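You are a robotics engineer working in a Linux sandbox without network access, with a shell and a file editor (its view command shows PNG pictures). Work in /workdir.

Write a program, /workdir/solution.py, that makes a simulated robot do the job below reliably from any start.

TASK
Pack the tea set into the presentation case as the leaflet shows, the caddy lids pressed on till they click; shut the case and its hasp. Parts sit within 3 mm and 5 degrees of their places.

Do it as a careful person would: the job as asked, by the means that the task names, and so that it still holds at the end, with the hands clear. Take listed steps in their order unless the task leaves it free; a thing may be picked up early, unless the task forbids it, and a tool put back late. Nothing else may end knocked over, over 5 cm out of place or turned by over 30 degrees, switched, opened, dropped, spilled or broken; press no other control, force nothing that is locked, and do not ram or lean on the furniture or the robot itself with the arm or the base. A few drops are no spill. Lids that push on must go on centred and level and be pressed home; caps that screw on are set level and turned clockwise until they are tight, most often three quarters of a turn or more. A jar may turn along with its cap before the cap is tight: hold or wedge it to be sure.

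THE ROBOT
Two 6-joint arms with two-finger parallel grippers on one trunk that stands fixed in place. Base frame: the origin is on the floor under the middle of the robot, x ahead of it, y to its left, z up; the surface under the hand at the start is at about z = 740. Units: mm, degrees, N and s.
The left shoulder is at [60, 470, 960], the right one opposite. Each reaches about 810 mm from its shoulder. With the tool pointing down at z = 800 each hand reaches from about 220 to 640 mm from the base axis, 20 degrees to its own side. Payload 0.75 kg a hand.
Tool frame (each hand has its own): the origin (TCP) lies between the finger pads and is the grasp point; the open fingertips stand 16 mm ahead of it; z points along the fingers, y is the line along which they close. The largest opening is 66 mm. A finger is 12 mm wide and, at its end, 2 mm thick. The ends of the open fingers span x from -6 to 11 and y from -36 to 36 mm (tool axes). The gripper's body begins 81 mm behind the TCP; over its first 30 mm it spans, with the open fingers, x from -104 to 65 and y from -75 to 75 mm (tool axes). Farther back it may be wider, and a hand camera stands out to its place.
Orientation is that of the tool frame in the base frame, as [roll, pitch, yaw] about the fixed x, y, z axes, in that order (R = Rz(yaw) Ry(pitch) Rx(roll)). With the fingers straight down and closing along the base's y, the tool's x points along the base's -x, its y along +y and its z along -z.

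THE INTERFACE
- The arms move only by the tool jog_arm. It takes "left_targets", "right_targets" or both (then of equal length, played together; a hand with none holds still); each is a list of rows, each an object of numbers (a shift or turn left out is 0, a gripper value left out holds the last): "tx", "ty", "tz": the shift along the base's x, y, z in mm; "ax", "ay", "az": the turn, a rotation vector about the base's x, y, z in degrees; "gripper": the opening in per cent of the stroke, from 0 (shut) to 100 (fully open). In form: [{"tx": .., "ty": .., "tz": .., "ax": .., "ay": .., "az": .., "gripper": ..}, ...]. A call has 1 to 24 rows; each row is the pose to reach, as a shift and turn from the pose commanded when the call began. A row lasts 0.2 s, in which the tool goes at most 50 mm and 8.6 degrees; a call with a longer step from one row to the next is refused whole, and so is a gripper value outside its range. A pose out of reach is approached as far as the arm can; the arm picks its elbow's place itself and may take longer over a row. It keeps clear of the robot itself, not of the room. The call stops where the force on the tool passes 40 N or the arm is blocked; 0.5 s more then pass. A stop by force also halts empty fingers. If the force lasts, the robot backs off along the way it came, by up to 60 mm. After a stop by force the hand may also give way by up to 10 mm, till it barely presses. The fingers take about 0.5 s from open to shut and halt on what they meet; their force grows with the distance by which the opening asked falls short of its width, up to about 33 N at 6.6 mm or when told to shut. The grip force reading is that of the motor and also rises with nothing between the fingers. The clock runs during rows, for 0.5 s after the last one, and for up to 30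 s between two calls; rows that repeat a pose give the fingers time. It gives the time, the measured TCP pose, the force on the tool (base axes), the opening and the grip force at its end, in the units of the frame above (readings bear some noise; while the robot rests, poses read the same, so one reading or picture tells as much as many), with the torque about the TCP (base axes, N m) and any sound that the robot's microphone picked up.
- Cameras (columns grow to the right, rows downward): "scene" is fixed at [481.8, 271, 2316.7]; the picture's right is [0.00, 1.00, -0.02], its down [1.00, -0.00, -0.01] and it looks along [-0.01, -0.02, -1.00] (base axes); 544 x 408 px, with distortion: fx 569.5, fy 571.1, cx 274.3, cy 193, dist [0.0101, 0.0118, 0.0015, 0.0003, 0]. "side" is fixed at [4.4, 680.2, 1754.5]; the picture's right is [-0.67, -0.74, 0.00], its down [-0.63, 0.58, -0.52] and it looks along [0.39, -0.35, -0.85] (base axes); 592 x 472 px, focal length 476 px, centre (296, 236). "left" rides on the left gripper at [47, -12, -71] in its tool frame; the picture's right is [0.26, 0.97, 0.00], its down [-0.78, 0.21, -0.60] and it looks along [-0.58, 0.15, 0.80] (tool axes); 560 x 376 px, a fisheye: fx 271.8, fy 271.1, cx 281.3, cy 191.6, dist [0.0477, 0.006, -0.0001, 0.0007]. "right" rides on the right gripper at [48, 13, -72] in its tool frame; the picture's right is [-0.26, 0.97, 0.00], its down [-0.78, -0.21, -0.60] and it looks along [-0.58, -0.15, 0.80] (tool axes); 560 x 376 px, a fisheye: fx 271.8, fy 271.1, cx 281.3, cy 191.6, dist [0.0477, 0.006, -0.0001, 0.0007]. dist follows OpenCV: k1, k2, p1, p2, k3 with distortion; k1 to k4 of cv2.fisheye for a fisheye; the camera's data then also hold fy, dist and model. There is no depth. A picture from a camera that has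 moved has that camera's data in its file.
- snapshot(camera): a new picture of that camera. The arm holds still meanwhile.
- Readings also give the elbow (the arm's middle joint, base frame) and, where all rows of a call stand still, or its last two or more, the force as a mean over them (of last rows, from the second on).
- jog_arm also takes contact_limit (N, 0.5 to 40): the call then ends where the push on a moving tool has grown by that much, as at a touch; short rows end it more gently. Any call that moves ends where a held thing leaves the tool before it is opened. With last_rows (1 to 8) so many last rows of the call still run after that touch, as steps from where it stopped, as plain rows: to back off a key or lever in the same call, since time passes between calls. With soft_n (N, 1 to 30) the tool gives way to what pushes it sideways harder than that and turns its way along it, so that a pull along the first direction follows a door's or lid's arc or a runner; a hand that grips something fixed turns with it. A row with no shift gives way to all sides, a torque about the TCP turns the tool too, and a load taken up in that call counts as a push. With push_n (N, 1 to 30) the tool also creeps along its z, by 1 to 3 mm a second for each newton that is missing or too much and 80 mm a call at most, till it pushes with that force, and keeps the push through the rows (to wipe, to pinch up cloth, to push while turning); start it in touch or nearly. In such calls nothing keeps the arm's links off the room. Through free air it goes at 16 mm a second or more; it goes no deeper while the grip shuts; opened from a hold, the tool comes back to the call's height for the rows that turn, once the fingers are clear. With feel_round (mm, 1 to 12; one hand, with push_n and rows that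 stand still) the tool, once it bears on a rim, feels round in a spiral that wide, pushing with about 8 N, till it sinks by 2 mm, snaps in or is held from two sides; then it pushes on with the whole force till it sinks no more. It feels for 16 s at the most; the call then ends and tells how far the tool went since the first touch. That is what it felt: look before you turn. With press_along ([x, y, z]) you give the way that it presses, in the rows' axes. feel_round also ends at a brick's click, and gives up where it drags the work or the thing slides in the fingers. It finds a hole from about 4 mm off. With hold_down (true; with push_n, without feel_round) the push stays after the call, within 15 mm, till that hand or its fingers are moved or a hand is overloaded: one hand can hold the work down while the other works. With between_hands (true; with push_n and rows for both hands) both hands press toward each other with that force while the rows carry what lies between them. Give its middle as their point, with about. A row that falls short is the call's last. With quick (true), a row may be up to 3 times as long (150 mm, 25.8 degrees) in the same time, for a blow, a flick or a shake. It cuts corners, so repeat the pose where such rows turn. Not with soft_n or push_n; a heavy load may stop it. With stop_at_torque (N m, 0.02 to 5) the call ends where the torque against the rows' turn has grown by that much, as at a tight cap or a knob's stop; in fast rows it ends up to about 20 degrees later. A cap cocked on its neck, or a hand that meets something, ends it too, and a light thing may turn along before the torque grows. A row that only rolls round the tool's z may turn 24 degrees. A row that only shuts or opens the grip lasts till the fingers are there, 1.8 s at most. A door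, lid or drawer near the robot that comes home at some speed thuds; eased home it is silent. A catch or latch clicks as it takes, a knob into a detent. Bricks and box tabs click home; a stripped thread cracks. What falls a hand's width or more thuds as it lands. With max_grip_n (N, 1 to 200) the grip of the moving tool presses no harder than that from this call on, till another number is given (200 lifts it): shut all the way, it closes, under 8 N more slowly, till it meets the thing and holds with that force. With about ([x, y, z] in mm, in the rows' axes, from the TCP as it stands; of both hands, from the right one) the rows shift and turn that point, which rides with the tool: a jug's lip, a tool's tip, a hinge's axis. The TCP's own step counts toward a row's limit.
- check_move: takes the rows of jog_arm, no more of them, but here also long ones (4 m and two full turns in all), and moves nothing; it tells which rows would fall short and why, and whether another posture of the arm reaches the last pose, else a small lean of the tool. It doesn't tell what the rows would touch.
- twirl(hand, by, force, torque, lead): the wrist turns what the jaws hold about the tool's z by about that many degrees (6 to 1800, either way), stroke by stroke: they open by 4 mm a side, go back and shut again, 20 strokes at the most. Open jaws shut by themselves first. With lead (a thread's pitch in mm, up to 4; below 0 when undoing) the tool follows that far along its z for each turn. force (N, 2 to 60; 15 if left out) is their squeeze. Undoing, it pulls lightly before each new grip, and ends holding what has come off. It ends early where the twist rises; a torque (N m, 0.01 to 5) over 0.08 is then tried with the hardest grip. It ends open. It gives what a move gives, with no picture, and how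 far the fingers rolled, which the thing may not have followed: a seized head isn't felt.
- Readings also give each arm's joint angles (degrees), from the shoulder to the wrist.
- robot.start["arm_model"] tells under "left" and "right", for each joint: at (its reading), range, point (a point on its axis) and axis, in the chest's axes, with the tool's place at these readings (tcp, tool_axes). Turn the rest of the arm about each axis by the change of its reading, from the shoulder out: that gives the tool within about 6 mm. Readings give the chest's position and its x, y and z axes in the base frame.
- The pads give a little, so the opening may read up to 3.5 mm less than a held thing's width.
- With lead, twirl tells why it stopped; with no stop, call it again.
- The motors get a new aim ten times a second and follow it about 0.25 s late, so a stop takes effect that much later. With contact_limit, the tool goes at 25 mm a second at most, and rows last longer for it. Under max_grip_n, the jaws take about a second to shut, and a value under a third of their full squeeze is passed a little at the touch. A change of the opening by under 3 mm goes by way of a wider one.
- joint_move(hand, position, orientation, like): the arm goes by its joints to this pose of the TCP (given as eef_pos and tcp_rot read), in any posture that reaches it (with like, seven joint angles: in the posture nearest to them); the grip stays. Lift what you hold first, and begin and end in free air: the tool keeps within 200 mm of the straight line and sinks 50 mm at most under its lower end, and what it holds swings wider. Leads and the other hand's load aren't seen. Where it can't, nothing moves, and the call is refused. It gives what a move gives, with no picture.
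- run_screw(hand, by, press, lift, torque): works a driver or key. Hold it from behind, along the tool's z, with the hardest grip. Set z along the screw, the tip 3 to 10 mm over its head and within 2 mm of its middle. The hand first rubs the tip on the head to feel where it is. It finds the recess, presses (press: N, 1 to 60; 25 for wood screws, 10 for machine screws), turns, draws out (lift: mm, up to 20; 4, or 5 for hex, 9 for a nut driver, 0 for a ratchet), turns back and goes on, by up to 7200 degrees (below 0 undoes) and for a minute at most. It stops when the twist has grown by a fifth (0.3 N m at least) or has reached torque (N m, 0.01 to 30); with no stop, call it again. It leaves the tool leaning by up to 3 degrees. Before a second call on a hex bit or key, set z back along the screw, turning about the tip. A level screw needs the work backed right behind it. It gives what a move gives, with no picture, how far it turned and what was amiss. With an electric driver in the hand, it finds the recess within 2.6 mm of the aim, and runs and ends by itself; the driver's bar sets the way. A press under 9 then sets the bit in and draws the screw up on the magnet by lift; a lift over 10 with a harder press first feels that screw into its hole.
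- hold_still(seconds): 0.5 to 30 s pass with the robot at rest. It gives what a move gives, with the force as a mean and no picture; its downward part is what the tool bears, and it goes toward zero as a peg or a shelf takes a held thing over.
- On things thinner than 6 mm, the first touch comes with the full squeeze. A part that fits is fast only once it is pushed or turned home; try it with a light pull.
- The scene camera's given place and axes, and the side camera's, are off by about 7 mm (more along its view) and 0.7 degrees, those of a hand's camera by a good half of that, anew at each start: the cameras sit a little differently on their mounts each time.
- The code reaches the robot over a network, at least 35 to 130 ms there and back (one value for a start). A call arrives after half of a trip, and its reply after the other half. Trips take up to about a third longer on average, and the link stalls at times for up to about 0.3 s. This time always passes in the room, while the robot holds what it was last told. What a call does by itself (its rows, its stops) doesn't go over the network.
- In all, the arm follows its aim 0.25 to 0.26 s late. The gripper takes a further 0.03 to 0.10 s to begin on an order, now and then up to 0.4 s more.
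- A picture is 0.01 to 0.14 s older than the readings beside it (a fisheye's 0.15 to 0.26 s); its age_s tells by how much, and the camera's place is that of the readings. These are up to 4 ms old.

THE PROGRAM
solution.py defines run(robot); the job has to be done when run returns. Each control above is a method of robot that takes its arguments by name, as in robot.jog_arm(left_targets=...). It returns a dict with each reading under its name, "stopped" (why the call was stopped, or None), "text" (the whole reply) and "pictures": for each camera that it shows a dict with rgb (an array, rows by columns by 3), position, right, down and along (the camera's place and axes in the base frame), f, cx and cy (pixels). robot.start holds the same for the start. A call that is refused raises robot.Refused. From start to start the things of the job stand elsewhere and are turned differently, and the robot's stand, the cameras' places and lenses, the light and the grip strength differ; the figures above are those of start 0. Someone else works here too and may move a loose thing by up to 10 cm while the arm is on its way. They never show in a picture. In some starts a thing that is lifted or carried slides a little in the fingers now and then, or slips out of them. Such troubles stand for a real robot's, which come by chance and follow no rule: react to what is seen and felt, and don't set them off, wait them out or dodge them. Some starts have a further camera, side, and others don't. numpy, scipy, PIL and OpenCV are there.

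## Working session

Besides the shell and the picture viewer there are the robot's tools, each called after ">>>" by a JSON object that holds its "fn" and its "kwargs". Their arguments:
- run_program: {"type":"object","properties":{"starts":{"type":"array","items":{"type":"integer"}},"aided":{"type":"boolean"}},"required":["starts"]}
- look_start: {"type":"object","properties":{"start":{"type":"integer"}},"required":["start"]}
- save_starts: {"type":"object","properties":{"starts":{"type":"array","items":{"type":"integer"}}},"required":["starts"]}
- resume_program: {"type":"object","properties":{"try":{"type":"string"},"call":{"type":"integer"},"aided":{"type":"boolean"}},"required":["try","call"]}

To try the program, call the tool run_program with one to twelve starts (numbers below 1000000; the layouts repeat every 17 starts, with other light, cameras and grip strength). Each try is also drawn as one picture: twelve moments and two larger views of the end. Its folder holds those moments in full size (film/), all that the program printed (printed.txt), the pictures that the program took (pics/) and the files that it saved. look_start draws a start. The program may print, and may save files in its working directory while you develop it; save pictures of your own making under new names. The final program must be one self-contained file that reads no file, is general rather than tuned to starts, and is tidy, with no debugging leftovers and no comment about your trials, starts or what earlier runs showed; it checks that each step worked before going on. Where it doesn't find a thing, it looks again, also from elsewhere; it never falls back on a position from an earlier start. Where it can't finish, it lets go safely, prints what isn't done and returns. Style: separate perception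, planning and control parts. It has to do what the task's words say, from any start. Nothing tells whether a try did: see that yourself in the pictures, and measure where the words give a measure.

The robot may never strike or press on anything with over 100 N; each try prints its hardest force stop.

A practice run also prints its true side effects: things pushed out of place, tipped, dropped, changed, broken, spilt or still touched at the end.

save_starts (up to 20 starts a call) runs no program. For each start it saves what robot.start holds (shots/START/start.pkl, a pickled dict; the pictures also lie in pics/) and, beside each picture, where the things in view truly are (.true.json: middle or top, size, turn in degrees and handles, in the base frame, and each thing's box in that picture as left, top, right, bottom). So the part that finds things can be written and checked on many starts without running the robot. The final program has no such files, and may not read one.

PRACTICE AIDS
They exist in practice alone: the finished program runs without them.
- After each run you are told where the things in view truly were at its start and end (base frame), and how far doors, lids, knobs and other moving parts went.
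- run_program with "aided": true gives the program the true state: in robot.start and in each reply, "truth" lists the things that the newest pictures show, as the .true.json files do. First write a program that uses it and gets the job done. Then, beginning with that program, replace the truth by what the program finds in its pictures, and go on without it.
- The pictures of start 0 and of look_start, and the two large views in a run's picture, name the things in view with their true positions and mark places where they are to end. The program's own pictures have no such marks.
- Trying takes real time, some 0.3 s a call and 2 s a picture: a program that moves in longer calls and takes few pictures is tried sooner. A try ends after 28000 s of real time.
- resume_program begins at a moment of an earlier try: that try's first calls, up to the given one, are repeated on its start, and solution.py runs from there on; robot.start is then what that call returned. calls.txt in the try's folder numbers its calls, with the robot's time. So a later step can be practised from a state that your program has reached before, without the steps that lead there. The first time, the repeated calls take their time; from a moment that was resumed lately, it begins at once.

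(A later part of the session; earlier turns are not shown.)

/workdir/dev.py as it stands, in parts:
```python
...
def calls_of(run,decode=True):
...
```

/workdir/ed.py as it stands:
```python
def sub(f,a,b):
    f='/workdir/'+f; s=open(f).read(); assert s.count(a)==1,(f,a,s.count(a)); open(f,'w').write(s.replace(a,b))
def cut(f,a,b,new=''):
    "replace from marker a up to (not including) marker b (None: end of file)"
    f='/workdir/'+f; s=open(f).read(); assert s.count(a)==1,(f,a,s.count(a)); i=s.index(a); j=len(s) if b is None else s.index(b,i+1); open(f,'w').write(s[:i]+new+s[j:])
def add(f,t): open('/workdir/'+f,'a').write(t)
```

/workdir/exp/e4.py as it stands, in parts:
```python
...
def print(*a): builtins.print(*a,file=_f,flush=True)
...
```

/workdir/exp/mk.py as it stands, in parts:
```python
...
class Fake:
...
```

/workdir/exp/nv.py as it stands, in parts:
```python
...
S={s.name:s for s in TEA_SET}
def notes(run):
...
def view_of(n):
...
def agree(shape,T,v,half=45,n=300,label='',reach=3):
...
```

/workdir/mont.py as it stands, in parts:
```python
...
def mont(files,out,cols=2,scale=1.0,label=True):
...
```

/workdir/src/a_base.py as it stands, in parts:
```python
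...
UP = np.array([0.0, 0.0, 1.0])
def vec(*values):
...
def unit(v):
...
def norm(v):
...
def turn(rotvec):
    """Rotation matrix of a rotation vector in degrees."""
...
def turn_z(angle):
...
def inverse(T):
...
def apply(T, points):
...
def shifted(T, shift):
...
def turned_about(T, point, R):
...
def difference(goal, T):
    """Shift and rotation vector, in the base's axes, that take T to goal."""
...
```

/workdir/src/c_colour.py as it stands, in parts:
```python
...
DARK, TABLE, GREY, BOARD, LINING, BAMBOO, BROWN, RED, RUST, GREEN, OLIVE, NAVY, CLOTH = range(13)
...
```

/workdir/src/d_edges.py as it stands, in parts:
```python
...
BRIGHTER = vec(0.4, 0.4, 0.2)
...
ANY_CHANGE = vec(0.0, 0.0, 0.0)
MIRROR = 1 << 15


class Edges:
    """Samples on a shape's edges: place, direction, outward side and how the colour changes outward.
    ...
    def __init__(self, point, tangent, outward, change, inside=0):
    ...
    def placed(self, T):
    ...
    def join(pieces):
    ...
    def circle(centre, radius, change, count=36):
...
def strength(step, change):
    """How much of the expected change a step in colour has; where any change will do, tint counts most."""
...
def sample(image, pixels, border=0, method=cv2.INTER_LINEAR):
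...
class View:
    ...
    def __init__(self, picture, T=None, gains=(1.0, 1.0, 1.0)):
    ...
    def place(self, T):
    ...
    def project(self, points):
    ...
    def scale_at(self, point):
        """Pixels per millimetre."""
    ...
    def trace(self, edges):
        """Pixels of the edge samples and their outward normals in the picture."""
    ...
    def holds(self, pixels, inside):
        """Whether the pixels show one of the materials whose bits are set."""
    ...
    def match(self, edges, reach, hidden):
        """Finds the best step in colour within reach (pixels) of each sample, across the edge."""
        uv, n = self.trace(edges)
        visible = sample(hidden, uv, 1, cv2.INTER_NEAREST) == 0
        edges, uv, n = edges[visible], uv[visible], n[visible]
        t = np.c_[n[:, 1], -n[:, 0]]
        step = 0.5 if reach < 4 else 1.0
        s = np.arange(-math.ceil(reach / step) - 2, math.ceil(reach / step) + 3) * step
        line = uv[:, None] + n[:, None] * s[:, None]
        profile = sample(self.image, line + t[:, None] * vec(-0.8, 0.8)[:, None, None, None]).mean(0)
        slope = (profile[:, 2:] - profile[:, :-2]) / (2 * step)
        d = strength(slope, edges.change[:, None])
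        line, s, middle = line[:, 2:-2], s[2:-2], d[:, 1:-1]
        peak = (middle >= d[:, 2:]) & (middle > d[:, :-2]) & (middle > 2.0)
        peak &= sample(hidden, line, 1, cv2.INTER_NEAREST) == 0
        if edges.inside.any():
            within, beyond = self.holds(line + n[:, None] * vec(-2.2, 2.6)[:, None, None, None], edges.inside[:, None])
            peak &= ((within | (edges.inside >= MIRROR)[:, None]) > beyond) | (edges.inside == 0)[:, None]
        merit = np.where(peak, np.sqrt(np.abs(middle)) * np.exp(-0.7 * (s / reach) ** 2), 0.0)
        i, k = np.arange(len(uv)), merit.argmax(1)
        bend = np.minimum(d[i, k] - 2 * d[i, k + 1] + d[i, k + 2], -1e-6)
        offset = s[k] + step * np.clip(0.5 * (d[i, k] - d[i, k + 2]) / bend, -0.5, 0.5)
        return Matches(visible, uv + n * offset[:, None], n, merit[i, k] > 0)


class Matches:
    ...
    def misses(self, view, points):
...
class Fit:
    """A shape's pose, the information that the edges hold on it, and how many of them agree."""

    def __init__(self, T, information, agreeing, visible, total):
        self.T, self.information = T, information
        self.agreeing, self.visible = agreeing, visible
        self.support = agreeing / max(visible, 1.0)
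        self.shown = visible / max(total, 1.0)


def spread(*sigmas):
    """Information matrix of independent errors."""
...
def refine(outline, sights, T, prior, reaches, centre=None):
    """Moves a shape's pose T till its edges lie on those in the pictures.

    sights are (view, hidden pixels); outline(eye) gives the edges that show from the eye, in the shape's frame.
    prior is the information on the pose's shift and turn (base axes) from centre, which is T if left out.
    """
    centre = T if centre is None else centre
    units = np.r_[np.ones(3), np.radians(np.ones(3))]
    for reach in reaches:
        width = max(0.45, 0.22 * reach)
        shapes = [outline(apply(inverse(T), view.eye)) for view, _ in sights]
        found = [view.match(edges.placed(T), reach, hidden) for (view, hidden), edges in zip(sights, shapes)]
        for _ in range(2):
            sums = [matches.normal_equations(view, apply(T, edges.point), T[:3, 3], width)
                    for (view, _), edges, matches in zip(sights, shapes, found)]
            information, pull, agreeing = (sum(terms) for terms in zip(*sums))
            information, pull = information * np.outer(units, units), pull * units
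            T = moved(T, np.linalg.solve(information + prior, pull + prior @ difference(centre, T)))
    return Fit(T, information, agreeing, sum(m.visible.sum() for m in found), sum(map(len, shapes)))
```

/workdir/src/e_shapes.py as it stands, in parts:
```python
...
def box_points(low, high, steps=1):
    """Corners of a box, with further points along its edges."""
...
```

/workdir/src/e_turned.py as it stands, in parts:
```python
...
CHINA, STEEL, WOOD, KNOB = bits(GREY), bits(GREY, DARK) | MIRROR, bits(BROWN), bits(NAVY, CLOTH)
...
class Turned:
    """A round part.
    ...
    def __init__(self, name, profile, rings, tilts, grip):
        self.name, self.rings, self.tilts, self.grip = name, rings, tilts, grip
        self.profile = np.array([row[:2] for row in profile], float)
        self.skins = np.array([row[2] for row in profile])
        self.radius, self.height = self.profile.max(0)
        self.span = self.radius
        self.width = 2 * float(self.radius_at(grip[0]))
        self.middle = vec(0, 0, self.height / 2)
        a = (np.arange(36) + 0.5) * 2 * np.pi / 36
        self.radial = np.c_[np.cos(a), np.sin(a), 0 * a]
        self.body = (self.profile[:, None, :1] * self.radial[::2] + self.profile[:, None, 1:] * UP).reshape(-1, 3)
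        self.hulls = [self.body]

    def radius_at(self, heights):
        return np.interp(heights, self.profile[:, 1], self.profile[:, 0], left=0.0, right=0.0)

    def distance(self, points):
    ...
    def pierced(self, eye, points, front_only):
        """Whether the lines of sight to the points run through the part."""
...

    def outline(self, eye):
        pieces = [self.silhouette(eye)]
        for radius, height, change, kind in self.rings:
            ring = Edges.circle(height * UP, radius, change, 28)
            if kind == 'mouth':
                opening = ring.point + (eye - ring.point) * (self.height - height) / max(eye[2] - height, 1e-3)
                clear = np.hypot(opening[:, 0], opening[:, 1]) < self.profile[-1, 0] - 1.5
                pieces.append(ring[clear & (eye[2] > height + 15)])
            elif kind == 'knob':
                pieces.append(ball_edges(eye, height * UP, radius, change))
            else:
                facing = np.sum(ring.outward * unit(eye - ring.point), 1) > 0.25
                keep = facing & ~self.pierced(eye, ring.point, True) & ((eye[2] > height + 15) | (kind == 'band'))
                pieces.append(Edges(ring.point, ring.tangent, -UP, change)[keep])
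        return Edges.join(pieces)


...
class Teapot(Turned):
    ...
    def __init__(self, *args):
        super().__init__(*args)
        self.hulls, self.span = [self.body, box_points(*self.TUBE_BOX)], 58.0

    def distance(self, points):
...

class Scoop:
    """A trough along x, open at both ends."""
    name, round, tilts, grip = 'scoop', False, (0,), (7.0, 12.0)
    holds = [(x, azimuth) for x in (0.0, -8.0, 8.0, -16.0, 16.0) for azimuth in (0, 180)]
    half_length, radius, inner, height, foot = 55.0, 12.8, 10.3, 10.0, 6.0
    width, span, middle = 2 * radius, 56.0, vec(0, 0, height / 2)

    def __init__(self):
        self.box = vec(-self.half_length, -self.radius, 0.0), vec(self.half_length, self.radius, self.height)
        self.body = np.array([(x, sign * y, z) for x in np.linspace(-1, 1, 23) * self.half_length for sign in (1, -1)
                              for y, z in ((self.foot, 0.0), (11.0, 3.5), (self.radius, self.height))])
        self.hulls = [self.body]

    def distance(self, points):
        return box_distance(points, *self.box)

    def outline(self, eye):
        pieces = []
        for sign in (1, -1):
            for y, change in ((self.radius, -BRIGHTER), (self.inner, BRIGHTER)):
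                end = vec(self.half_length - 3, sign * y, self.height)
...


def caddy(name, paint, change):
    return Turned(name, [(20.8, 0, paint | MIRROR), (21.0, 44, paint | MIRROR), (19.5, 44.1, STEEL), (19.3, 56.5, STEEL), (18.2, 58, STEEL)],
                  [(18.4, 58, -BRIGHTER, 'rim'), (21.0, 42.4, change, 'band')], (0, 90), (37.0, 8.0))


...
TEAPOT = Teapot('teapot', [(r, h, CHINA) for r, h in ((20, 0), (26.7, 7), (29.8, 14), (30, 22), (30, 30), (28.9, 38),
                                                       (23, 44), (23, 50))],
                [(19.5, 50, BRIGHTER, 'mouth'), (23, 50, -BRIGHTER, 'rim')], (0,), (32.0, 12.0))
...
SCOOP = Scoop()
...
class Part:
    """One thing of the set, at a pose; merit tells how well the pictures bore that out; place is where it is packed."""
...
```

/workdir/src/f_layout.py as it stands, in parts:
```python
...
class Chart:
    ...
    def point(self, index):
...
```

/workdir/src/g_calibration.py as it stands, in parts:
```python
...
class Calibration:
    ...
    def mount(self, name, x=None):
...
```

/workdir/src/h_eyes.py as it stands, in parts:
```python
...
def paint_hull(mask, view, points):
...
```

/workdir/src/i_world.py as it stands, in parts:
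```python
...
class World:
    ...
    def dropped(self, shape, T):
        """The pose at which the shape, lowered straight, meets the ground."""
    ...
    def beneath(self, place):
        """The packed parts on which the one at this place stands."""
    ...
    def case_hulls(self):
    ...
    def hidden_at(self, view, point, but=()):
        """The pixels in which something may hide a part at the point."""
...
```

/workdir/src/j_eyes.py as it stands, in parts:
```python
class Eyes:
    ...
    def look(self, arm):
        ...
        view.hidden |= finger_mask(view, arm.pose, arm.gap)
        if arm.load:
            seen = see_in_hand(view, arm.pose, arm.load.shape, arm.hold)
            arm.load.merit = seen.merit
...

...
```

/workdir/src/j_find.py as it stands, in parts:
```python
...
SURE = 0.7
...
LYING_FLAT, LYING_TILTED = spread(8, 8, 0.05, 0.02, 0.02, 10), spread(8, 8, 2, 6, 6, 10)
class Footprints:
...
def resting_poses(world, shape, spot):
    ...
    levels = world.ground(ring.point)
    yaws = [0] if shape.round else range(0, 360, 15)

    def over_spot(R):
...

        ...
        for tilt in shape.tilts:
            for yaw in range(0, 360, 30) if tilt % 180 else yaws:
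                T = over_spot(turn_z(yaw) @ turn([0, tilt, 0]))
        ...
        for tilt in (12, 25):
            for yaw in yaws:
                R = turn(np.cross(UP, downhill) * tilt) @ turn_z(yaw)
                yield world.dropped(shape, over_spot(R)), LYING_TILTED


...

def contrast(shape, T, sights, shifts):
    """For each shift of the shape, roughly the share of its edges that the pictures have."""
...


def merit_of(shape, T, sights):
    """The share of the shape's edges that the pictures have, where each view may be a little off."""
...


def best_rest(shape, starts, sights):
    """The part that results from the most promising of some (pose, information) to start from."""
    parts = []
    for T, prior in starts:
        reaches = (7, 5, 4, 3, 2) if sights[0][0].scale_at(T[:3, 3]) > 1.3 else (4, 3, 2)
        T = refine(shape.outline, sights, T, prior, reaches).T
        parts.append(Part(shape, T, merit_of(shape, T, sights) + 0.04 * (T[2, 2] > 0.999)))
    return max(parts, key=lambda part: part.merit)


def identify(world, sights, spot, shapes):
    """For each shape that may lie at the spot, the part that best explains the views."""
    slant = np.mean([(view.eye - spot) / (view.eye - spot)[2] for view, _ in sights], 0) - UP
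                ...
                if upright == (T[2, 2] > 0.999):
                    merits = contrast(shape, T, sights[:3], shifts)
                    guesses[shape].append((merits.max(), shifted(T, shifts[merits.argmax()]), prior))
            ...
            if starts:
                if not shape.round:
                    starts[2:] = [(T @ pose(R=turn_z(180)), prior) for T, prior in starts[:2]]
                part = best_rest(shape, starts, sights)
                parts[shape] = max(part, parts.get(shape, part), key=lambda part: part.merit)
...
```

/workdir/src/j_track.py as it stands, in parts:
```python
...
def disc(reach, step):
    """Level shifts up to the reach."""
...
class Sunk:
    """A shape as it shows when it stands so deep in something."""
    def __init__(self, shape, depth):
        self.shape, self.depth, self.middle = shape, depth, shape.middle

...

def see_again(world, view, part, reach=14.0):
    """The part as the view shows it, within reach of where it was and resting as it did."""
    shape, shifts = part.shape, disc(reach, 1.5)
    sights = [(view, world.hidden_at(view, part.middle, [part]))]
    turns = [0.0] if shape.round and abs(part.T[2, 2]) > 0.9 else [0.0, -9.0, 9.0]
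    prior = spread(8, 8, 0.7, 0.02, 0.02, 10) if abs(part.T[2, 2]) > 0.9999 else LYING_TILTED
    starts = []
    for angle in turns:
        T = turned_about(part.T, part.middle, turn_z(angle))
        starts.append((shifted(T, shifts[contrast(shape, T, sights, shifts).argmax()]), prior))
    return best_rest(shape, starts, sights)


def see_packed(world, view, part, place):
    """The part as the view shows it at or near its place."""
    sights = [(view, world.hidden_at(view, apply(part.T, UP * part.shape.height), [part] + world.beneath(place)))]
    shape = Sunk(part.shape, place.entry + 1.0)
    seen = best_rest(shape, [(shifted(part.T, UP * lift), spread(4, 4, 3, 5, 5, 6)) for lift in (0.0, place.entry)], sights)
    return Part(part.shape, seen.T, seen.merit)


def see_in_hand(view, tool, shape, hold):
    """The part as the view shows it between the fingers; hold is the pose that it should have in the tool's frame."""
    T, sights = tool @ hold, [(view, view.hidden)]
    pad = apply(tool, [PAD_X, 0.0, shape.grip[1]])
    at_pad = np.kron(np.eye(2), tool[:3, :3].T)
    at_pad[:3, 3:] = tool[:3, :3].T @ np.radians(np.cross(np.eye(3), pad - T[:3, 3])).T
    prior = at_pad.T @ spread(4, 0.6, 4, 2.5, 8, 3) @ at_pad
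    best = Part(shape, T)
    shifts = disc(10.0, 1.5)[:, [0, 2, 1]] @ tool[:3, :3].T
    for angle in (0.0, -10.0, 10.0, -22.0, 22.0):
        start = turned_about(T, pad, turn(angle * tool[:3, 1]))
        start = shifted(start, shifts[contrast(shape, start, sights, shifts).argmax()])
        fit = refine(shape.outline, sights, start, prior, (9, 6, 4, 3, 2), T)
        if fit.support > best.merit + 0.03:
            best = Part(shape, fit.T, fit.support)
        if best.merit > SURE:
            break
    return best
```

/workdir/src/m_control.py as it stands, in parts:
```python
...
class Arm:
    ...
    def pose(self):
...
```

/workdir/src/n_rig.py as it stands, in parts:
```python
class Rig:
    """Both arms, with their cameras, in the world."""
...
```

View /workdir/v/a.png

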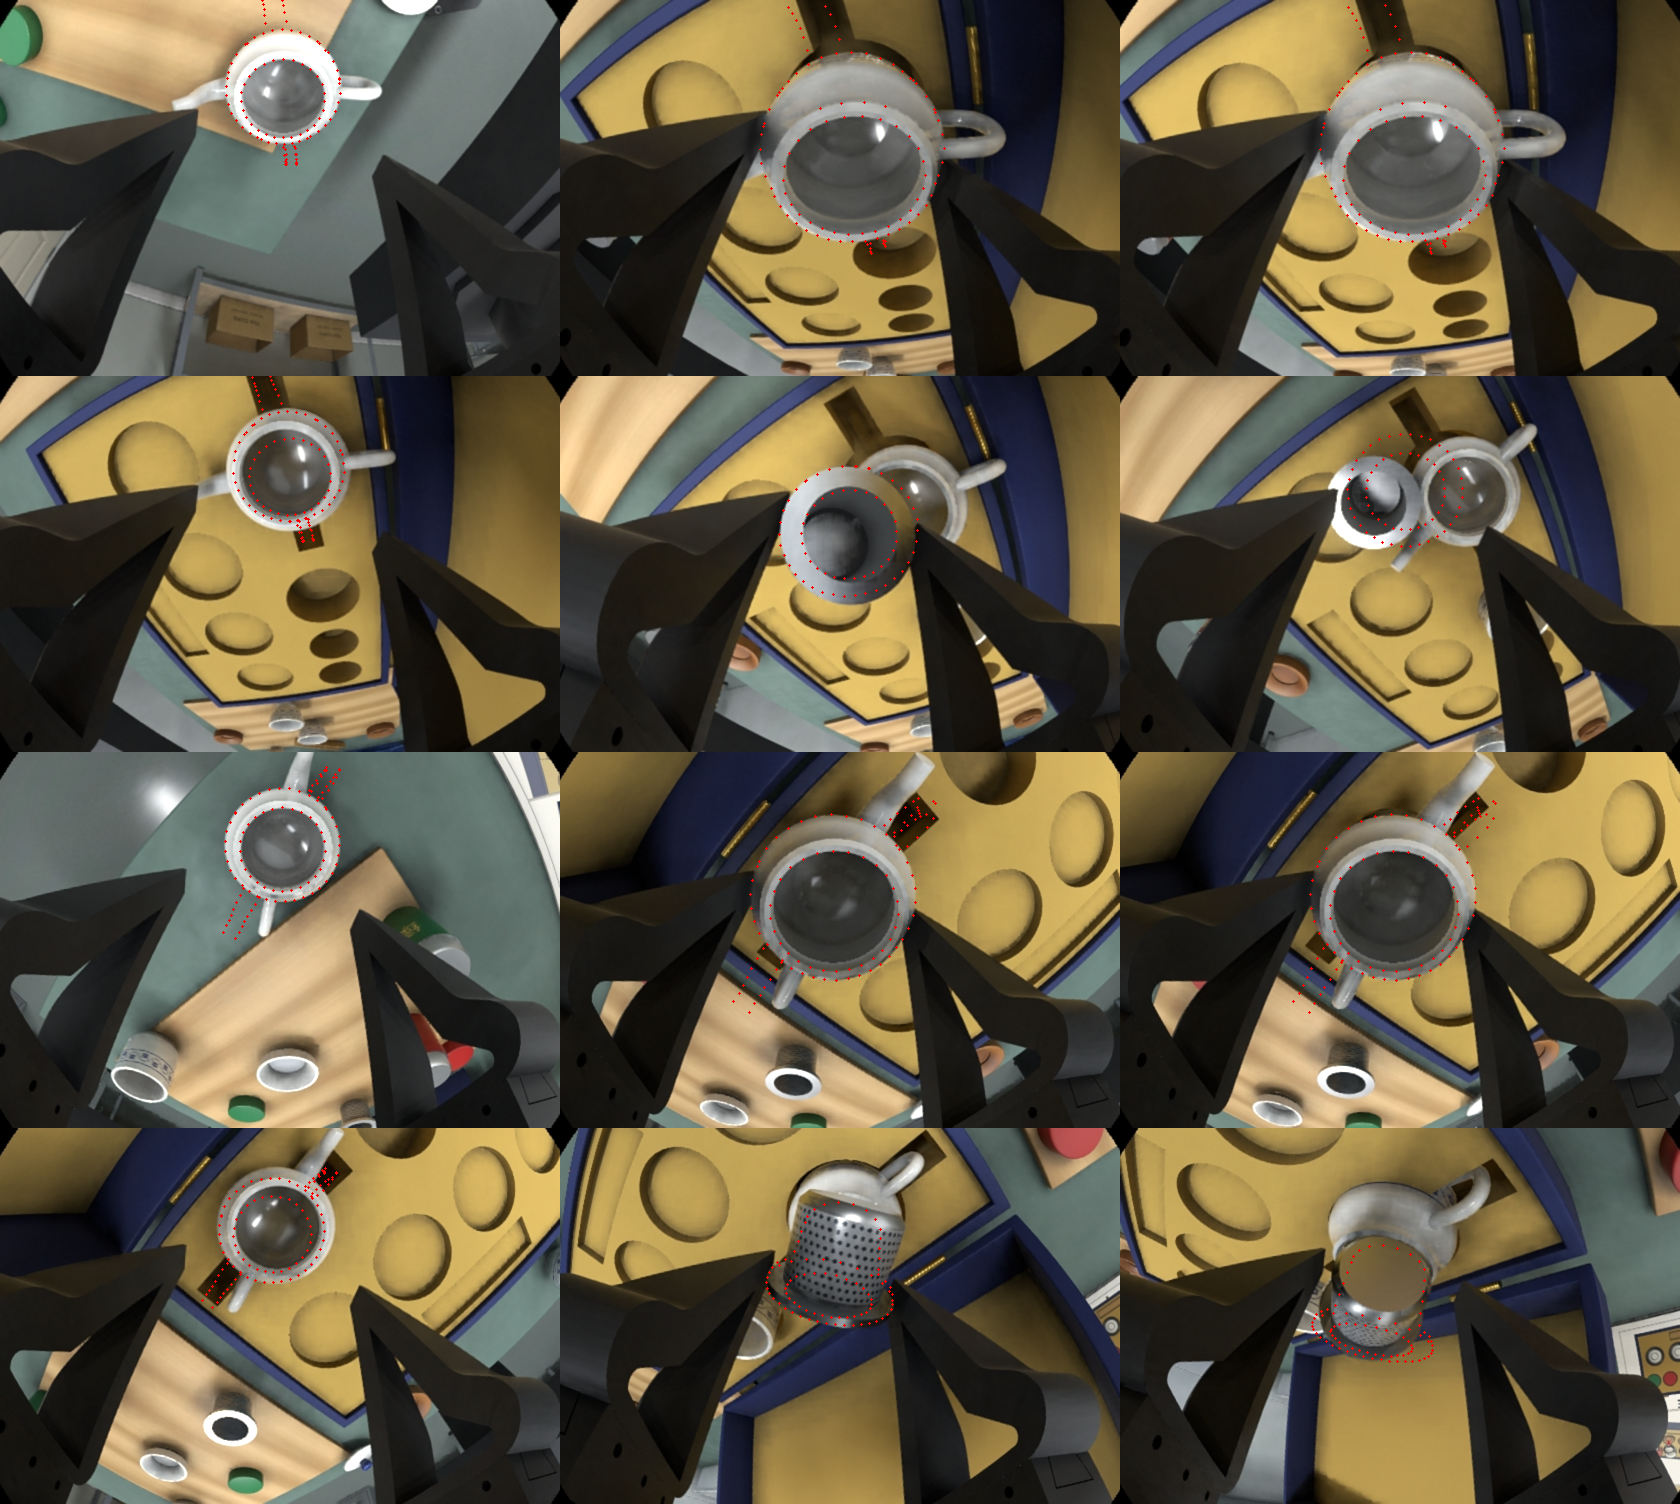

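```bash
cd /workdir; cat > exp/t.py <<'E'
from ed import *
f='src/e_turned.py'
sub(f,"""            ring = Edges.circle(height * UP, radius, change, 28)
""","""            ring = Edges.circle(height * UP, radius, change, 28)
""")
s=open('/workdir/'+f).read()
s=s.replace("-BRIGHTER, 'rim')","ANY_CHANGE, 'rim')"); open('/workdir/'+f,'w').write(s)
cut(f,"    def outline(self, eye):\n        pieces = []\n        for tube in self.TUBES:","class Scoop:",'''    def tubes(self, eye):
        pieces = []
        for tube in self.TUBES:
            knots = np.insert(tube, 1, 0.0, 1)
            samples = np.concatenate([knots[:-1] + t * np.diff(knots, axis=0) for t in (0.25, 0.75)])
            along = np.tile(unit(np.diff(knots[:, :3], axis=0)), (2, 1))
            across = unit(np.cross(along, samples[:, :3] - eye))
            pieces += [Edges(samples[:, :3] + side * samples[:, 3:], along, side, ANY_CHANGE, CHINA)
                       for side in (across, -across)]
        tubes = Edges.join(pieces)
        return tubes[~self.pierced(eye, tubes.point, False)]

    def outline(self, eye):
        return Edges.join([super().outline(eye), self.tubes(eye)])


''')
f='src/j_find.py'
cut(f,"def contrast(","def merit_of(",'''def evidence(view, hidden, edges, uv, normals):
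    """How well the picture bears out each edge sample at the pixels uv (up to 1), and whether it can tell."""
    seen = sample(hidden, uv, 1, cv2.INTER_NEAREST) == 0
    step = normals * max(1.5, 1.8 * view.scale_at(edges.point.mean(0)))
    inner, outer = np.log(sample(view.image, np.stack([uv - step, uv + step])) + 10)
    sharp = np.clip(strength(outer - inner, edges.change) / 0.3, -0.5, 1.0)
    within = np.maximum(view.holds(uv - step, edges.inside), sharp * (edges.inside >= MIRROR))
    return seen * np.where(edges.inside > 0, within - view.holds(uv + step, edges.inside), sharp), seen


def contrast(shape, T, sights, shifts):
    """For each shift of the shape, roughly the share of its edges that the pictures have."""
    gain, count = np.zeros(len(shifts)), 8.0
    middle = apply(T, shape.middle)
    for view, hidden in sights:
        edges = shape.outline(apply(inverse(T), view.eye))[::2].placed(T)
        if len(edges):
            uv, normals = view.trace(edges)
            uv = uv + (view.project(middle + shifts) - view.project(middle))[:, None]
            gains, seen = evidence(view, hidden, edges, uv, normals)
            gain, count = gain + gains.sum(1), count + seen.sum(1)
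    return gain / count


def aim_teapot(T, sights):
    """The teapot's pose, turned about its axis till its spout and its handle lie on those in the pictures."""
    def merit(T):
        total = 0.0
        for view, hidden in sights:
            edges = TEAPOT.tubes(apply(inverse(T), view.eye)).placed(T)
            if len(edges):
                gains, seen = evidence(view, hidden, edges, *view.trace(edges))
                total += gains.sum() - 0.3 * seen.sum()
        return total

    return max((T @ pose(R=turn_z(angle)) for angle in np.arange(0.0, 360.0, 2.5)), key=merit)


''')
cut(f,"def best_rest(","def identify(",'''def best_rest(shape, starts, sights):
    """The part that results from the most promising of some (pose, information) to start from."""
    def fitted(T, prior):
        reaches = (7, 5, 4, 3, 2) if sights[0][0].scale_at(T[:3, 3]) > 1.3 else (4, 3, 2)
        T = refine(shape.outline, sights, T, prior, reaches).T
        return Part(shape, T, merit_of(shape, T, sights) + 0.04 * (T[2, 2] > 0.999)), prior

    part, prior = max((fitted(*start) for start in starts), key=lambda fit: fit[0].merit)
    return fitted(aim_teapot(part.T, sights), prior)[0] if shape is TEAPOT else part


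''')
sub(f,"""                if not shape.round:
                    starts[2:] = [(T @ pose(R=turn_z(180)), prior) for T, prior in starts[:2]]
""","")
sub(f,"    yaws = [0] if shape.round else range(0, 360, 15)\n","")
sub(f,"for yaw in range(0, 360, 30) if tilt % 180 else yaws:","for yaw in range(0, 360, 30) if tilt % 180 else [0]:")
sub(f,"""            for yaw in yaws:
                R = turn(np.cross(UP, downhill) * tilt) @ turn_z(yaw)
                yield world.dropped(shape, over_spot(R)), LYING_TILTED
""","""            yield world.dropped(shape, over_spot(turn(np.cross(UP, downhill) * tilt))), LYING_TILTED
""")
E
./py exp/t.py; cat exp/fp.py fpall
```

```text
from mk import *
NAMES={'bamboo saucer':'saucer','flowered cup':'cup','tea sieve':'sieve'}
def align(W,truth):
    A=np.array([t['centre'] for t in truth if 'case' not in t['name']]); B=np.array([min((p.middle for p in W.parts),key=lambda m:norm(m-a)) for a in A]); k=np.linalg.norm(A-B,axis=1)<20; A,B=A[k],B[k]
    a,b=A-A.mean(0),B-B.mean(0); R=turn_z(math.degrees(math.atan2(np.sum(b[:,0]*a[:,1]-b[:,1]*a[:,0]),np.sum(a[:,:2]*b[:,:2])))); return pose((A.mean(0)-R@B.mean(0))*(1,1,0),R)
def check(i,W,truth,verbose=True):
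    M=align(W,truth); out=[]
    for t in truth:
        if 'case' in t['name']: continue
        n=NAMES.get(t['name'],t['name']); p=min(W.parts,key=lambda p:norm(apply(M,p.middle)-t['centre'])); e=apply(M,p.middle)-t['centre']
        if p.shape.name!=n or norm(e)>20: out.append(f"MISS {n} {t['centre']} tilt {t['tilt']} got {p.shape.name} {p.merit:.2f}"); continue
        if abs(e[2])>3 or norm(e)>4 or abs(p.tilt-t['tilt'])>5 or p.merit<.6 or (n=='teapot' and abs(wrap(heading(p.T[:3,0])-t['yaw']))>6): out.append(f"{n} e{np.round(e)} tilt {p.tilt:.0f}/{t['tilt']} m {p.merit:.2f}"+(f" yaw {heading(p.T[:3,0]):.0f}/{t['yaw']}" if n=='teapot' else ''))
    print(i,len(W.parts),[s.name for s in W.missing()],'; '.join(out),flush=True)
if __name__=='__main__':
  for i in map(int,sys.argv[1:]):
    D=load(i); W=D['world']; t0=time.process_time()
    W.parts,doubt=find_parts(W,D['views'],W.middle[:2]+(-230,-600),W.middle[:2]+(400,580))
    print('%.0fs'%(time.process_time()-t0),[(int(d[0]-W.middle[0]),int(d[1]-W.middle[1])) for d in doubt if min(norm(p.middle-d) for p in W.parts)>45],end=' '); check(i,W,D['truth'])
    pickle.dump([(p.shape.name,p.T) for p in W.parts],open(f'exp/parts{i}.pkl','wb'))
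./py exp/fp.py 0 1 2 3 4 5 6 7 8 > v/o1.txt 2>&1 & ./py exp/fp.py 9 10 11 12 13 14 15 16 > v/o2.txt 2>&1; wait; cat v/o1.txt v/o2.txt
```

```bash
cd /workdir; cat > exp/t.py <<'E'
from ed import *
f='src/e_turned.py'
sub(f,"        self.hulls = [self.body]\n\n    def radius_at","        self.hulls, self.core = [self.body], self\n\n    def radius_at")
sub(f,"        self.hulls, self.span = [self.body, box_points(*self.TUBE_BOX)], 58.0\n","        self.hulls, self.span, self.core = [self.body, box_points(*self.TUBE_BOX)], 58.0, Turned(*args)\n")
sub(f,"        self.hulls = [self.body]\n\n    def distance(self, points):\n        return box","        self.hulls, self.core = [self.body], self\n\n    def distance(self, points):\n        return box")
f='src/j_find.py'
sub(f,"    def fitted(T, prior):","    def fitted(shape, T, prior):")
sub(f,"max((fitted(*start) for","max((fitted(shape.core, *start) for")
sub(f,"return fitted(aim_teapot(","return fitted(shape, aim_teapot(")
sub(f,"merits = contrast(shape, T, sights[:3], shifts)","merits = contrast(shape.core, T, sights[:3], shifts)")
f='src/j_track.py'
sub(f,"        self.shape, self.depth, self.middle = shape, depth, shape.middle","        self.shape, self.depth, self.middle, self.core = shape, depth, shape.middle, self")
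E
./py exp/t.py; time ./fpall
```

```text
bash: ./fpall: Permission denied

real	0m0.002s
user	0m0.001s
sys	0m0.000s
```

```bash
cd /workdir; time bash fpall
```

```text
15s [(166, 477), (-200, 249)] 0 17 ['infuser'] MISS infuser [256.0, 389.0, 757.0] tilt 91 got teapot 0.68
14s [(238, 231), (265, 225)] 1 18 [] 
20s [(268, 192), (319, 171), (238, 201), (358, 159), (211, 210), (301, 195), (289, 171)] 2 18 [] 
18s [(268, 165), (370, 552), (391, 84)] 3 18 [] cup e[-0. -1.  0.] tilt 65/64 m 0.58
14s [(238, 201), (235, 231)] 4 18 [] cup e[-0. -0. -0.] tilt 62/64 m 0.60
20s [(382, 72), (355, 87)] 5 18 [] MISS infuser [278.0, 329.0, 760.0] tilt 19 got teapot 0.74
8s [] 6 18 [] 
19s [(289, 171), (340, 126), (244, 177), (208, 195), (316, 144), (364, 108)] 7 18 [] 
18s [] 8 18 [] 
29s [(259, 513), (262, 453), (352, 126), (259, 483), (289, 165), (277, 255), (280, 225), (283, 192), (274, 279), (259, 429)] 9 18 [] 
16s [(382, 93), (298, 138), (316, 120), (271, 144), (376, 117), (250, 153)] 10 18 [] red caddy e[-0.  7.  3.] tilt 0/16 m 0.55
11s [] 11 18 [] 
10s [] 12 18 [] 
15s [(349, 135), (337, 180), (331, 210), (343, 156)] 13 18 [] 
9s [] 14 18 [] 
11s [(343, 168)] 15 18 [] 
8s [] 16 18 [] 
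real	2m46.253s
user	4m16.631s
sys	0m21.494s
```

```bash
cd /workdir; cat > exp/t.py <<'E'
from ed import *
f='src/j_track.py'
cut(f,"def see_again(",None,'''def see_again(world, view, part, reach=14.0):
    """The part as the view shows it, within reach of where it was and resting as it did."""
    shape, shifts = part.shape, disc(reach, 1.5)
    sights = [(view, world.hidden_at(view, part.middle, [part]))]
    turns = [0.0] if shape is not SCOOP and abs(part.T[2, 2]) > 0.9 else [0.0, -9.0, 9.0]
    prior = spread(8, 8, 0.7, 0.02, 0.02, 10) if abs(part.T[2, 2]) > 0.9999 else LYING_TILTED
    starts = []
    for angle in turns:
        T = turned_about(part.T, part.middle, turn_z(angle))
        starts.append((shifted(T, shifts[contrast(shape.core, T, sights, shifts).argmax()]), prior))
    return best_rest(shape, starts, sights)


def see_packed(world, view, part, place):
    """The part as the view shows it at its place, or caught on the way there."""
    sights = [(view, world.hidden_at(view, apply(part.T, UP * part.shape.height), [part] + world.beneath(place)))]
    shifts, best = disc(6.0, 1.5), Part(part.shape, part.T)
    for lift in np.linspace(0.0, place.entry, 2 + int(place.entry / 9.0)):
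        shape, T = Sunk(part.shape, place.entry + 1.0 - lift), shifted(part.T, UP * lift)
        T = shifted(T, shifts[contrast(shape, T, sights, shifts).argmax()] * (lift > 0))
        seen = best_rest(shape, [(T, spread(4, 4, 3, 5, 5, 6))], sights)
        if seen.merit > best.merit + 0.04:
            best = Part(part.shape, seen.T, seen.merit)
    return best


def see_in_hand(view, tool, shape, hold):
    """The part as the view shows it between the fingers; hold is the pose that it should have in the tool's frame."""
    T, sights = tool @ hold, [(view, view.hidden)]
    pad = apply(T, UP * shape.grip[0])
    at_pad = np.kron(np.eye(2), tool[:3, :3].T)
    at_pad[:3, 3:] = tool[:3, :3].T @ np.radians(np.cross(np.eye(3), pad - T[:3, 3])).T
    prior = at_pad.T @ spread(2, 0.6, 2, 2, 5, 3) @ at_pad
    fit = refine(shape.outline, sights, T, prior, (6, 4, 3, 2))
    best = Part(shape, fit.T if fit.support > 0.4 else T, fit.support)
    shifts = disc(9.0, 1.5)[:, [0, 2, 1]] @ tool[:3, :3].T
    for angle in sorted(range(-84, 85, 12), key=abs):
        if best.merit > SURE:
            break
        start = turned_about(T, pad, turn(angle * tool[:3, 1]))
        start = shifted(start, shifts[contrast(shape, start, sights, shifts).argmax()])
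        other = refine(shape.outline, sights, start, prior, (9, 6, 4, 3, 2))
        if other.support > max(best.merit, fit.support + 0.12, 0.5):
            best = Part(shape, other.T, other.support)
    return best
''')
f='src/j_eyes.py'
sub(f,"""        if arm.load:
            seen =""","""        gilded = np.zeros_like(view.hidden)
        paint_hull(gilded, view, self.world.case_hulls()[0])
        view.labels[(gilded > 0) & (view.labels == BOARD)] = GREY
        if arm.load:
            seen =""")
E
./py exp/t.py; cat > exp/ih.py <<'E'
"in-hand refits on a run's notes"
from nv import *
ims=[]
for run in sys.argv[1:]:
    calls=[c for c in calls_of(run,False)]; start=calls[0][2]; cal=Rig(Fake(next(calls_of(run))[2])).calibration; last=None
    for n in notes(run):
        if n['what']=='held' and last!='held':
            v=view_of(n); sh=S[n['shape']]; v.labels[v.labels==BOARD]=GREY
            tool=n['cam']@inverse(cal.mount(n['side'])); t0=time.time()
            p=see_in_hand(v,tool,sh,inverse(tool)@n['was']); d=difference(p.T,n['was']); R=tool[:3,:3]
            print(n['n'],sh.name,'%.2f -> %.2f'%(n['merit'],p.merit),np.round(d[:3]@R,1),np.round(d[3:]@R,1),'%.1fs'%(time.time()-t0))
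            if p.merit<.72: ims.append(agree(sh,p.T,v,max(45,sh.span+8),label='%d %.2f'%(n['n'],p.merit)))
        last=n['what']
mont(ims,'v/a.png',6,1)
E
./py exp/ih.py 016_start9 016_start13
```

```text
47 teapot 0.50 -> 0.24 [-0.  0.  0.] [-0. -0.  0.] 0.4s
73 pitcher 0.56 -> 0.81 [-0.  -0.  -0.6] [ 0.1  2.  -0.1] 0.0s
91 infuser 0.44 -> 0.53 [ 27.6   0.1 -33.4] [-0.5 74.   0.7] 0.5s
108 sieve 0.49 -> 0.50 [-1.2 -0.2 -0.6] [-0.2 -2.2  0.1] 0.4s
132 teapot lid 0.27 -> 0.58 [-11.3   0.4 -16.1] [ -0.4 -70.3   1. ] 0.4s
156 red caddy 0.83 -> 0.85 [ 0.5  0.3 -0.4] [-0.3  0.6 -0. ] 0.0s
177 red caddy 0.63 -> 0.64 [ 2.1 -0.  -0.8] [-0.3  2.   0.3] 0.4s
203 green caddy 0.85 -> 0.90 [0.9 0.1 0.3] [-0.1  0.6 -0. ] 0.0s
225 green caddy 0.73 -> 0.75 [ 1.4 -0.1  0.9] [-0.2  0.6  0.1] 0.0s
254 red lid 0.96 -> 0.94 [ 1.4 -0.  -0.9] [ 0.2  1.5 -0. ] 0.0s
276 red lid 0.78 -> 0.80 [ 0.8 -0.1 -0.5] [-0.3  0.8  0.1] 0.0s
304 green lid 0.96 -> 0.93 [-0.1 -0.1 -1. ] [ 0.7  1.1 -0. ] 0.0s
328 green lid 0.86 -> 0.80 [ 1.2 -0.   0.3] [ 0.6  1.2 -0.3] 0.0s
354 saucer 0.66 -> 0.62 [-0.4  0.1  0.1] [-0.3 -1.  -0. ] 0.3s
377 saucer 0.60 -> 0.56 [ 2.3  0.2 -1.7] [-0.1  2.4 -0. ] 0.3s
398 saucer 0.68 -> 0.64 [-0.8 -0.1  0.4] [ 0.4 -0.7  0. ] 0.3s
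418 saucer 0.78 -> 0.78 [ 1.3 -0.1  0.1] [0.1 2.6 0.1] 0.0s
446 cup 0.59 -> 0.60 [-0.8  0.2 -1.2] [-0.2 -1.5  0.2] 0.3s
468 cup 0.70 -> 0.68 [-0.4 -0.   0.4] [-0.1  0.   0.1] 0.3s
494 cup 0.82 -> 0.60 [1.4 0.4 1.1] [-0.3  2.7 -0.5] 0.3s
515 cup 0.70 -> 0.73 [ 0.5 -0.1 -0.3] [-0.3 -0.5 -0. ] 0.0s
540 scoop 0.90 -> 0.90 [-0.2 -0.9 -0. ] [-0.5 -3.8  0.2] 0.0s
42 teapot 0.65 -> 0.72 [-0.5 -0.1 -0.6] [ 0.2 -0.3  0. ] 0.0s
63 pitcher 0.59 -> 0.89 [-1.2  0.3 -0.2] [-0.5 -0.5  0.4] 0.0s
82 infuser 0.41 -> 0.32 [ 0.  0. -0.] [0. 0. 0.] 0.3s
106 sieve 0.81 -> 0.68 [ 0.4  0.1 -0. ] [-0.  -0.5 -0. ] 0.3s
127 teapot lid 0.69 -> 0.66 [0.8 0.  0.4] [0.1 0.9 0. ] 0.3s
148 red caddy 0.74 -> 0.77 [ 0.3 -0.4 -0. ] [ 0.4 -1.3 -0.5] 0.0s
173 green caddy 0.86 -> 0.87 [ 0.2  0.  -1. ] [ 0.   0.2 -0. ] 0.0s
193 green caddy 0.88 -> 0.73 [ -3.8   0.1 -10. ] [ -0.1 -10.9   0.1] 0.0s
217 red lid 0.73 -> 0.74 [ 0.4  0.1 -0.9] [-0.1  0.3  0.1] 0.0s
237 green lid 0.90 -> 0.89 [ 0.8 -0.2 -0.6] [ 0.8  1.4 -0. ] 0.0s
259 green lid 0.73 -> 0.73 [ 0.  -0.  -0.3] [-0.3  0.1 -0.2] 0.0s
282 saucer 0.81 -> 0.81 [ 0.2 -0.1  0.9] [-1.  -0.2  0. ] 0.0s
304 saucer 0.81 -> 0.79 [ 2.8  0.  -1.2] [ 0.2  2.3 -0. ] 0.0s
324 saucer 0.73 -> 0.78 [ 0.2 -0.   0.7] [-0.7 -0.2 -0. ] 0.0s
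346 saucer 0.77 -> 0.77 [ 0.5 -0.2 -0.3] [ 0.4 -0.1 -0.7] 0.0s
365 saucer 0.71 -> 0.73 [-0.1 -0.   0.5] [-0.7 -0.6 -0. ] 0.0s
392 saucer 0.59 -> 0.61 [0.3 0.1 0.2] [ 0.9 -0.5  0. ] 0.2s
415 cup 0.73 -> 0.58 [ 0.9 -0.   0.4] [-0.   1.8  0. ] 0.5s
434 cup 0.68 -> 0.68 [-0.9 -0.1  0.1] [ 0.1 -1.3 -0. ] 0.7s
458 cup 0.63 -> 0.66 [ 0.5 -0.  -0.3] [-0.1 -0.5 -0. ] 0.4s
479 scoop 0.82 -> 0.82 [-1.1 -0.6 -4.1] [-0.1 -0.3  0.4] 0.0s
```

View /workdir/v/a.png

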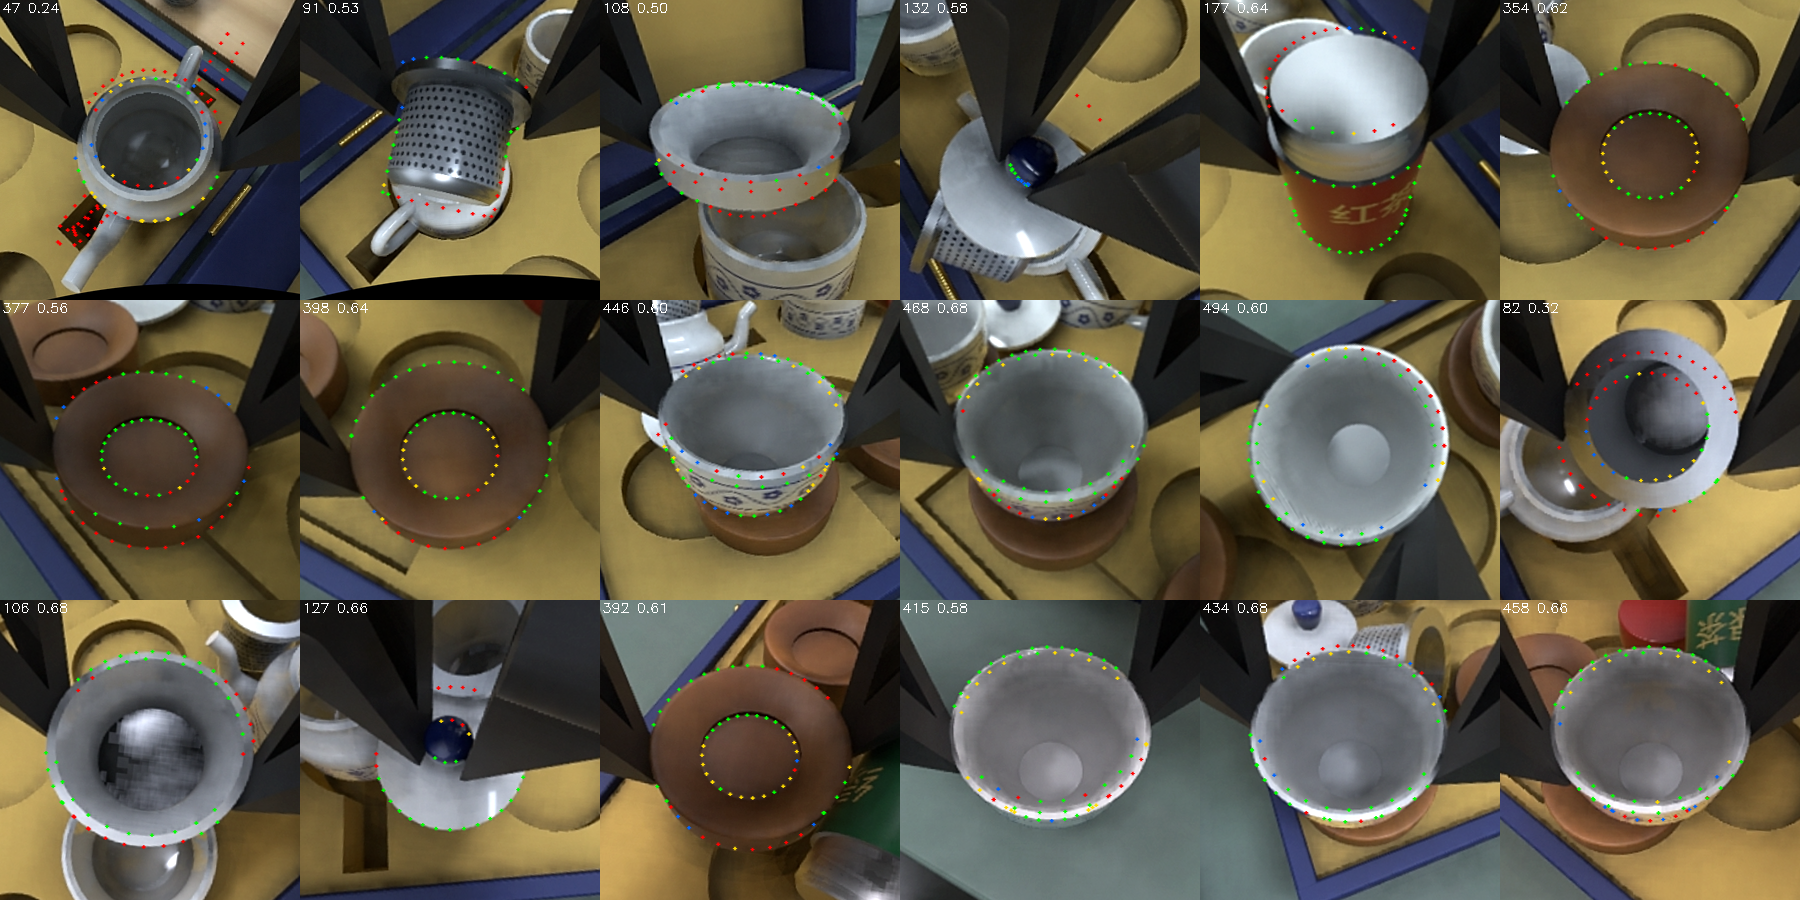

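```bash
cd /workdir; cat > exp/t.py <<'E'
from ed import *
f='src/d_edges.py'
cut(f,"        if edges.inside.any():\n","        i, k = np.arange(len(uv))",'''        merit = peak * np.sqrt(np.abs(middle)) * np.exp(-0.7 * (s / reach) ** 2)
        if edges.inside.any():
            within, beyond = self.holds(line + n[:, None] * vec(-2.2, 2.6)[:, None, None, None], edges.inside[:, None])
            bounds = ((within | (edges.inside >= MIRROR)[:, None]) > beyond) | (edges.inside == 0)[:, None]
            merit *= np.where(bounds, 1.0, 0.5 * (self.scale_at(edges.point.mean(0)) > CLOSE))
''')
sub(f,"MIRROR = 1 << 15\n","MIRROR = 1 << 15\nCLOSE = 1.5  # pixels per millimetre from which an edge counts without its materials\n")
sub(f,"self.support = agreeing / max(visible, 1.0)\n        self.shown = visible / max(total, 1.0)\n","self.support = agreeing / (visible + 6.0)\n")
sub(f,"def __init__(self, T, information, agreeing, visible, total):\n        self.T, self.information = T, information\n        self.agreeing, self.visible = agreeing, visible\n","def __init__(self, T, agreeing, visible):\n        self.T, self.agreeing, self.visible = T, agreeing, visible\n")
sub(f,"A shape's pose, the information that the edges hold on it, and how many of them agree.","A shape's pose, and how many of its visible edge samples agree with it.")
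sub(f,"Fit(T, information, agreeing, sum(m.visible.sum() for m in found), sum(map(len, shapes)))","Fit(T, agreeing, sum(matches.visible.sum() for matches in found))")
E
./py exp/t.py; grep -n "shown\|\.information" src/*.py; cat > exp/bias.py <<'E'
from nv import *
import collections
R=collections.defaultdict(list)
for run in sys.argv[1:]:
    for n in notes(run):
        if n['what'] in('hover','held') and n['merit']>.55:
            v=view_of(n); sh=S[n['shape']]
            if sh is SCOOP: continue
            T=refine(sh.core.outline,[(v,v.hidden)],n['T'],spread(1,1,1,1,1,1),(4,3,2)).T
            e=sh.core.outline(apply(inverse(T),v.eye)); m=v.match(e.placed(T),4,v.hidden); e=e[m.visible]; P=apply(T,e.point)
            miss=m.misses(v,P)/(v.lens.f[0]/np.linalg.norm(P-v.eye,axis=1))
            for p,ins,f,d in zip(e.point,e.inside,m.found,miss):
                key=(sh.name.split()[-1] if 'caddy' in sh.name or sh.name in('red lid','green lid') else sh.name,'sil' if ins else 'ring',round(math.hypot(*p[:2]),1),round(p[2],1))
                R[key].append(d if f else np.nan)
for k in sorted(R):
    d=np.array(R[k])
    if len(d)>25: print(k,len(d),'found %.2f med %.2f iqr %.2f'%(np.isfinite(d).mean(),np.nanmedian(d),np.subtract(*np.nanpercentile(d,[75,25]))))
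E
./py exp/bias.py 016_start9 016_start13
```

```text
src/n_rig.py:60:        """Takes views till each point has been shown as well as it needs; gives the views."""
('caddy', 'ring', 18.4, np.float64(58.0)) 90 found 0.96 med 0.01 iqr 0.09
('caddy', 'ring', 21.0, np.float64(42.4)) 74 found 0.81 med 0.71 iqr 0.76
('caddy', 'sil', 18.2, np.float64(58.0)) 180 found 0.99 med 0.02 iqr 0.10
('caddy', 'sil', 19.3, np.float64(56.5)) 208 found 0.99 med 0.05 iqr 0.50
('caddy', 'sil', 20.8, np.float64(0.0)) 244 found 1.00 med 0.01 iqr 0.13
('caddy', 'sil', 21.0, np.float64(44.0)) 77 found 0.97 med -0.01 iqr 0.54
('cup', 'ring', 22.6, np.float64(34.0)) 509 found 0.97 med -0.35 iqr 0.81
('cup', 'ring', 25.0, np.float64(33.6)) 54 found 1.00 med -0.00 iqr 0.11
('cup', 'sil', 20.8, np.float64(14.0)) 96 found 1.00 med 0.10 iqr 1.39
('cup', 'sil', 22.9, np.float64(23.0)) 61 found 1.00 med 0.24 iqr 0.39
('cup', 'sil', 24.9, np.float64(34.0)) 373 found 1.00 med 0.01 iqr 0.13
('cup', 'sil', 25.0, np.float64(33.5)) 242 found 1.00 med -0.03 iqr 0.07
('infuser', 'ring', 15.7, np.float64(33.0)) 56 found 0.96 med -0.07 iqr 0.06
('infuser', 'sil', 23.0, np.float64(33.0)) 62 found 1.00 med 0.04 iqr 0.06
('lid', 'ring', 21.0, np.float64(13.6)) 93 found 1.00 med -0.06 iqr 0.14
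('lid', 'sil', 20.7, np.float64(14.0)) 166 found 1.00 med -0.02 iqr 0.08
('lid', 'sil', 21.2, np.float64(0.0)) 246 found 1.00 med -0.01 iqr 0.09
('lid', 'sil', 21.4, np.float64(13.1)) 289 found 1.00 med 0.02 iqr 0.10
('pitcher', 'ring', 22.8, np.float64(50.0)) 154 found 1.00 med 0.02 iqr 0.08
('pitcher', 'ring', 25.9, np.float64(49.6)) 45 found 0.96 med 0.17 iqr 0.13
('pitcher', 'sil', 25.6, np.float64(10.9)) 85 found 1.00 med 0.01 iqr 0.09
('pitcher', 'sil', 25.8, np.float64(50.0)) 109 found 1.00 med -0.12 iqr 0.24
('saucer', 'ring', 14.5, np.float64(4.8)) 808 found 0.98 med -0.27 iqr 0.40
('saucer', 'ring', 28.0, np.float64(13.5)) 40 found 1.00 med 0.05 iqr 0.22
('saucer', 'sil', 27.6, np.float64(0.0)) 303 found 1.00 med -0.01 iqr 0.21
('saucer', 'sil', 27.9, np.float64(6.6)) 44 found 0.95 med 0.04 iqr 0.28
('saucer', 'sil', 27.9, np.float64(13.8)) 476 found 1.00 med 0.02 iqr 0.10
('saucer', 'sil', 28.1, np.float64(13.2)) 307 found 1.00 med 0.05 iqr 0.18
('sieve', 'ring', 25.4, np.float64(19.0)) 124 found 0.93 med -0.01 iqr 0.08
('sieve', 'sil', 28.0, np.float64(19.0)) 109 found 1.00 med -0.01 iqr 0.05
('sieve', 'sil', 28.1, np.float64(18.0)) 41 found 1.00 med 0.03 iqr 0.10
('teapot', 'ring', 19.5, np.float64(50.0)) 80 found 0.99 med 0.00 iqr 0.07
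('teapot', 'sil', 23.0, np.float64(50.0)) 37 found 1.00 med 0.01 iqr 0.11
('teapot', 'sil', 28.9, np.float64(38.0)) 28 found 1.00 med 0.02 iqr 0.23
('teapot lid', 'sil', 23.1, np.float64(8.9)) 111 found 0.98 med 0.00 iqr 0.07
```

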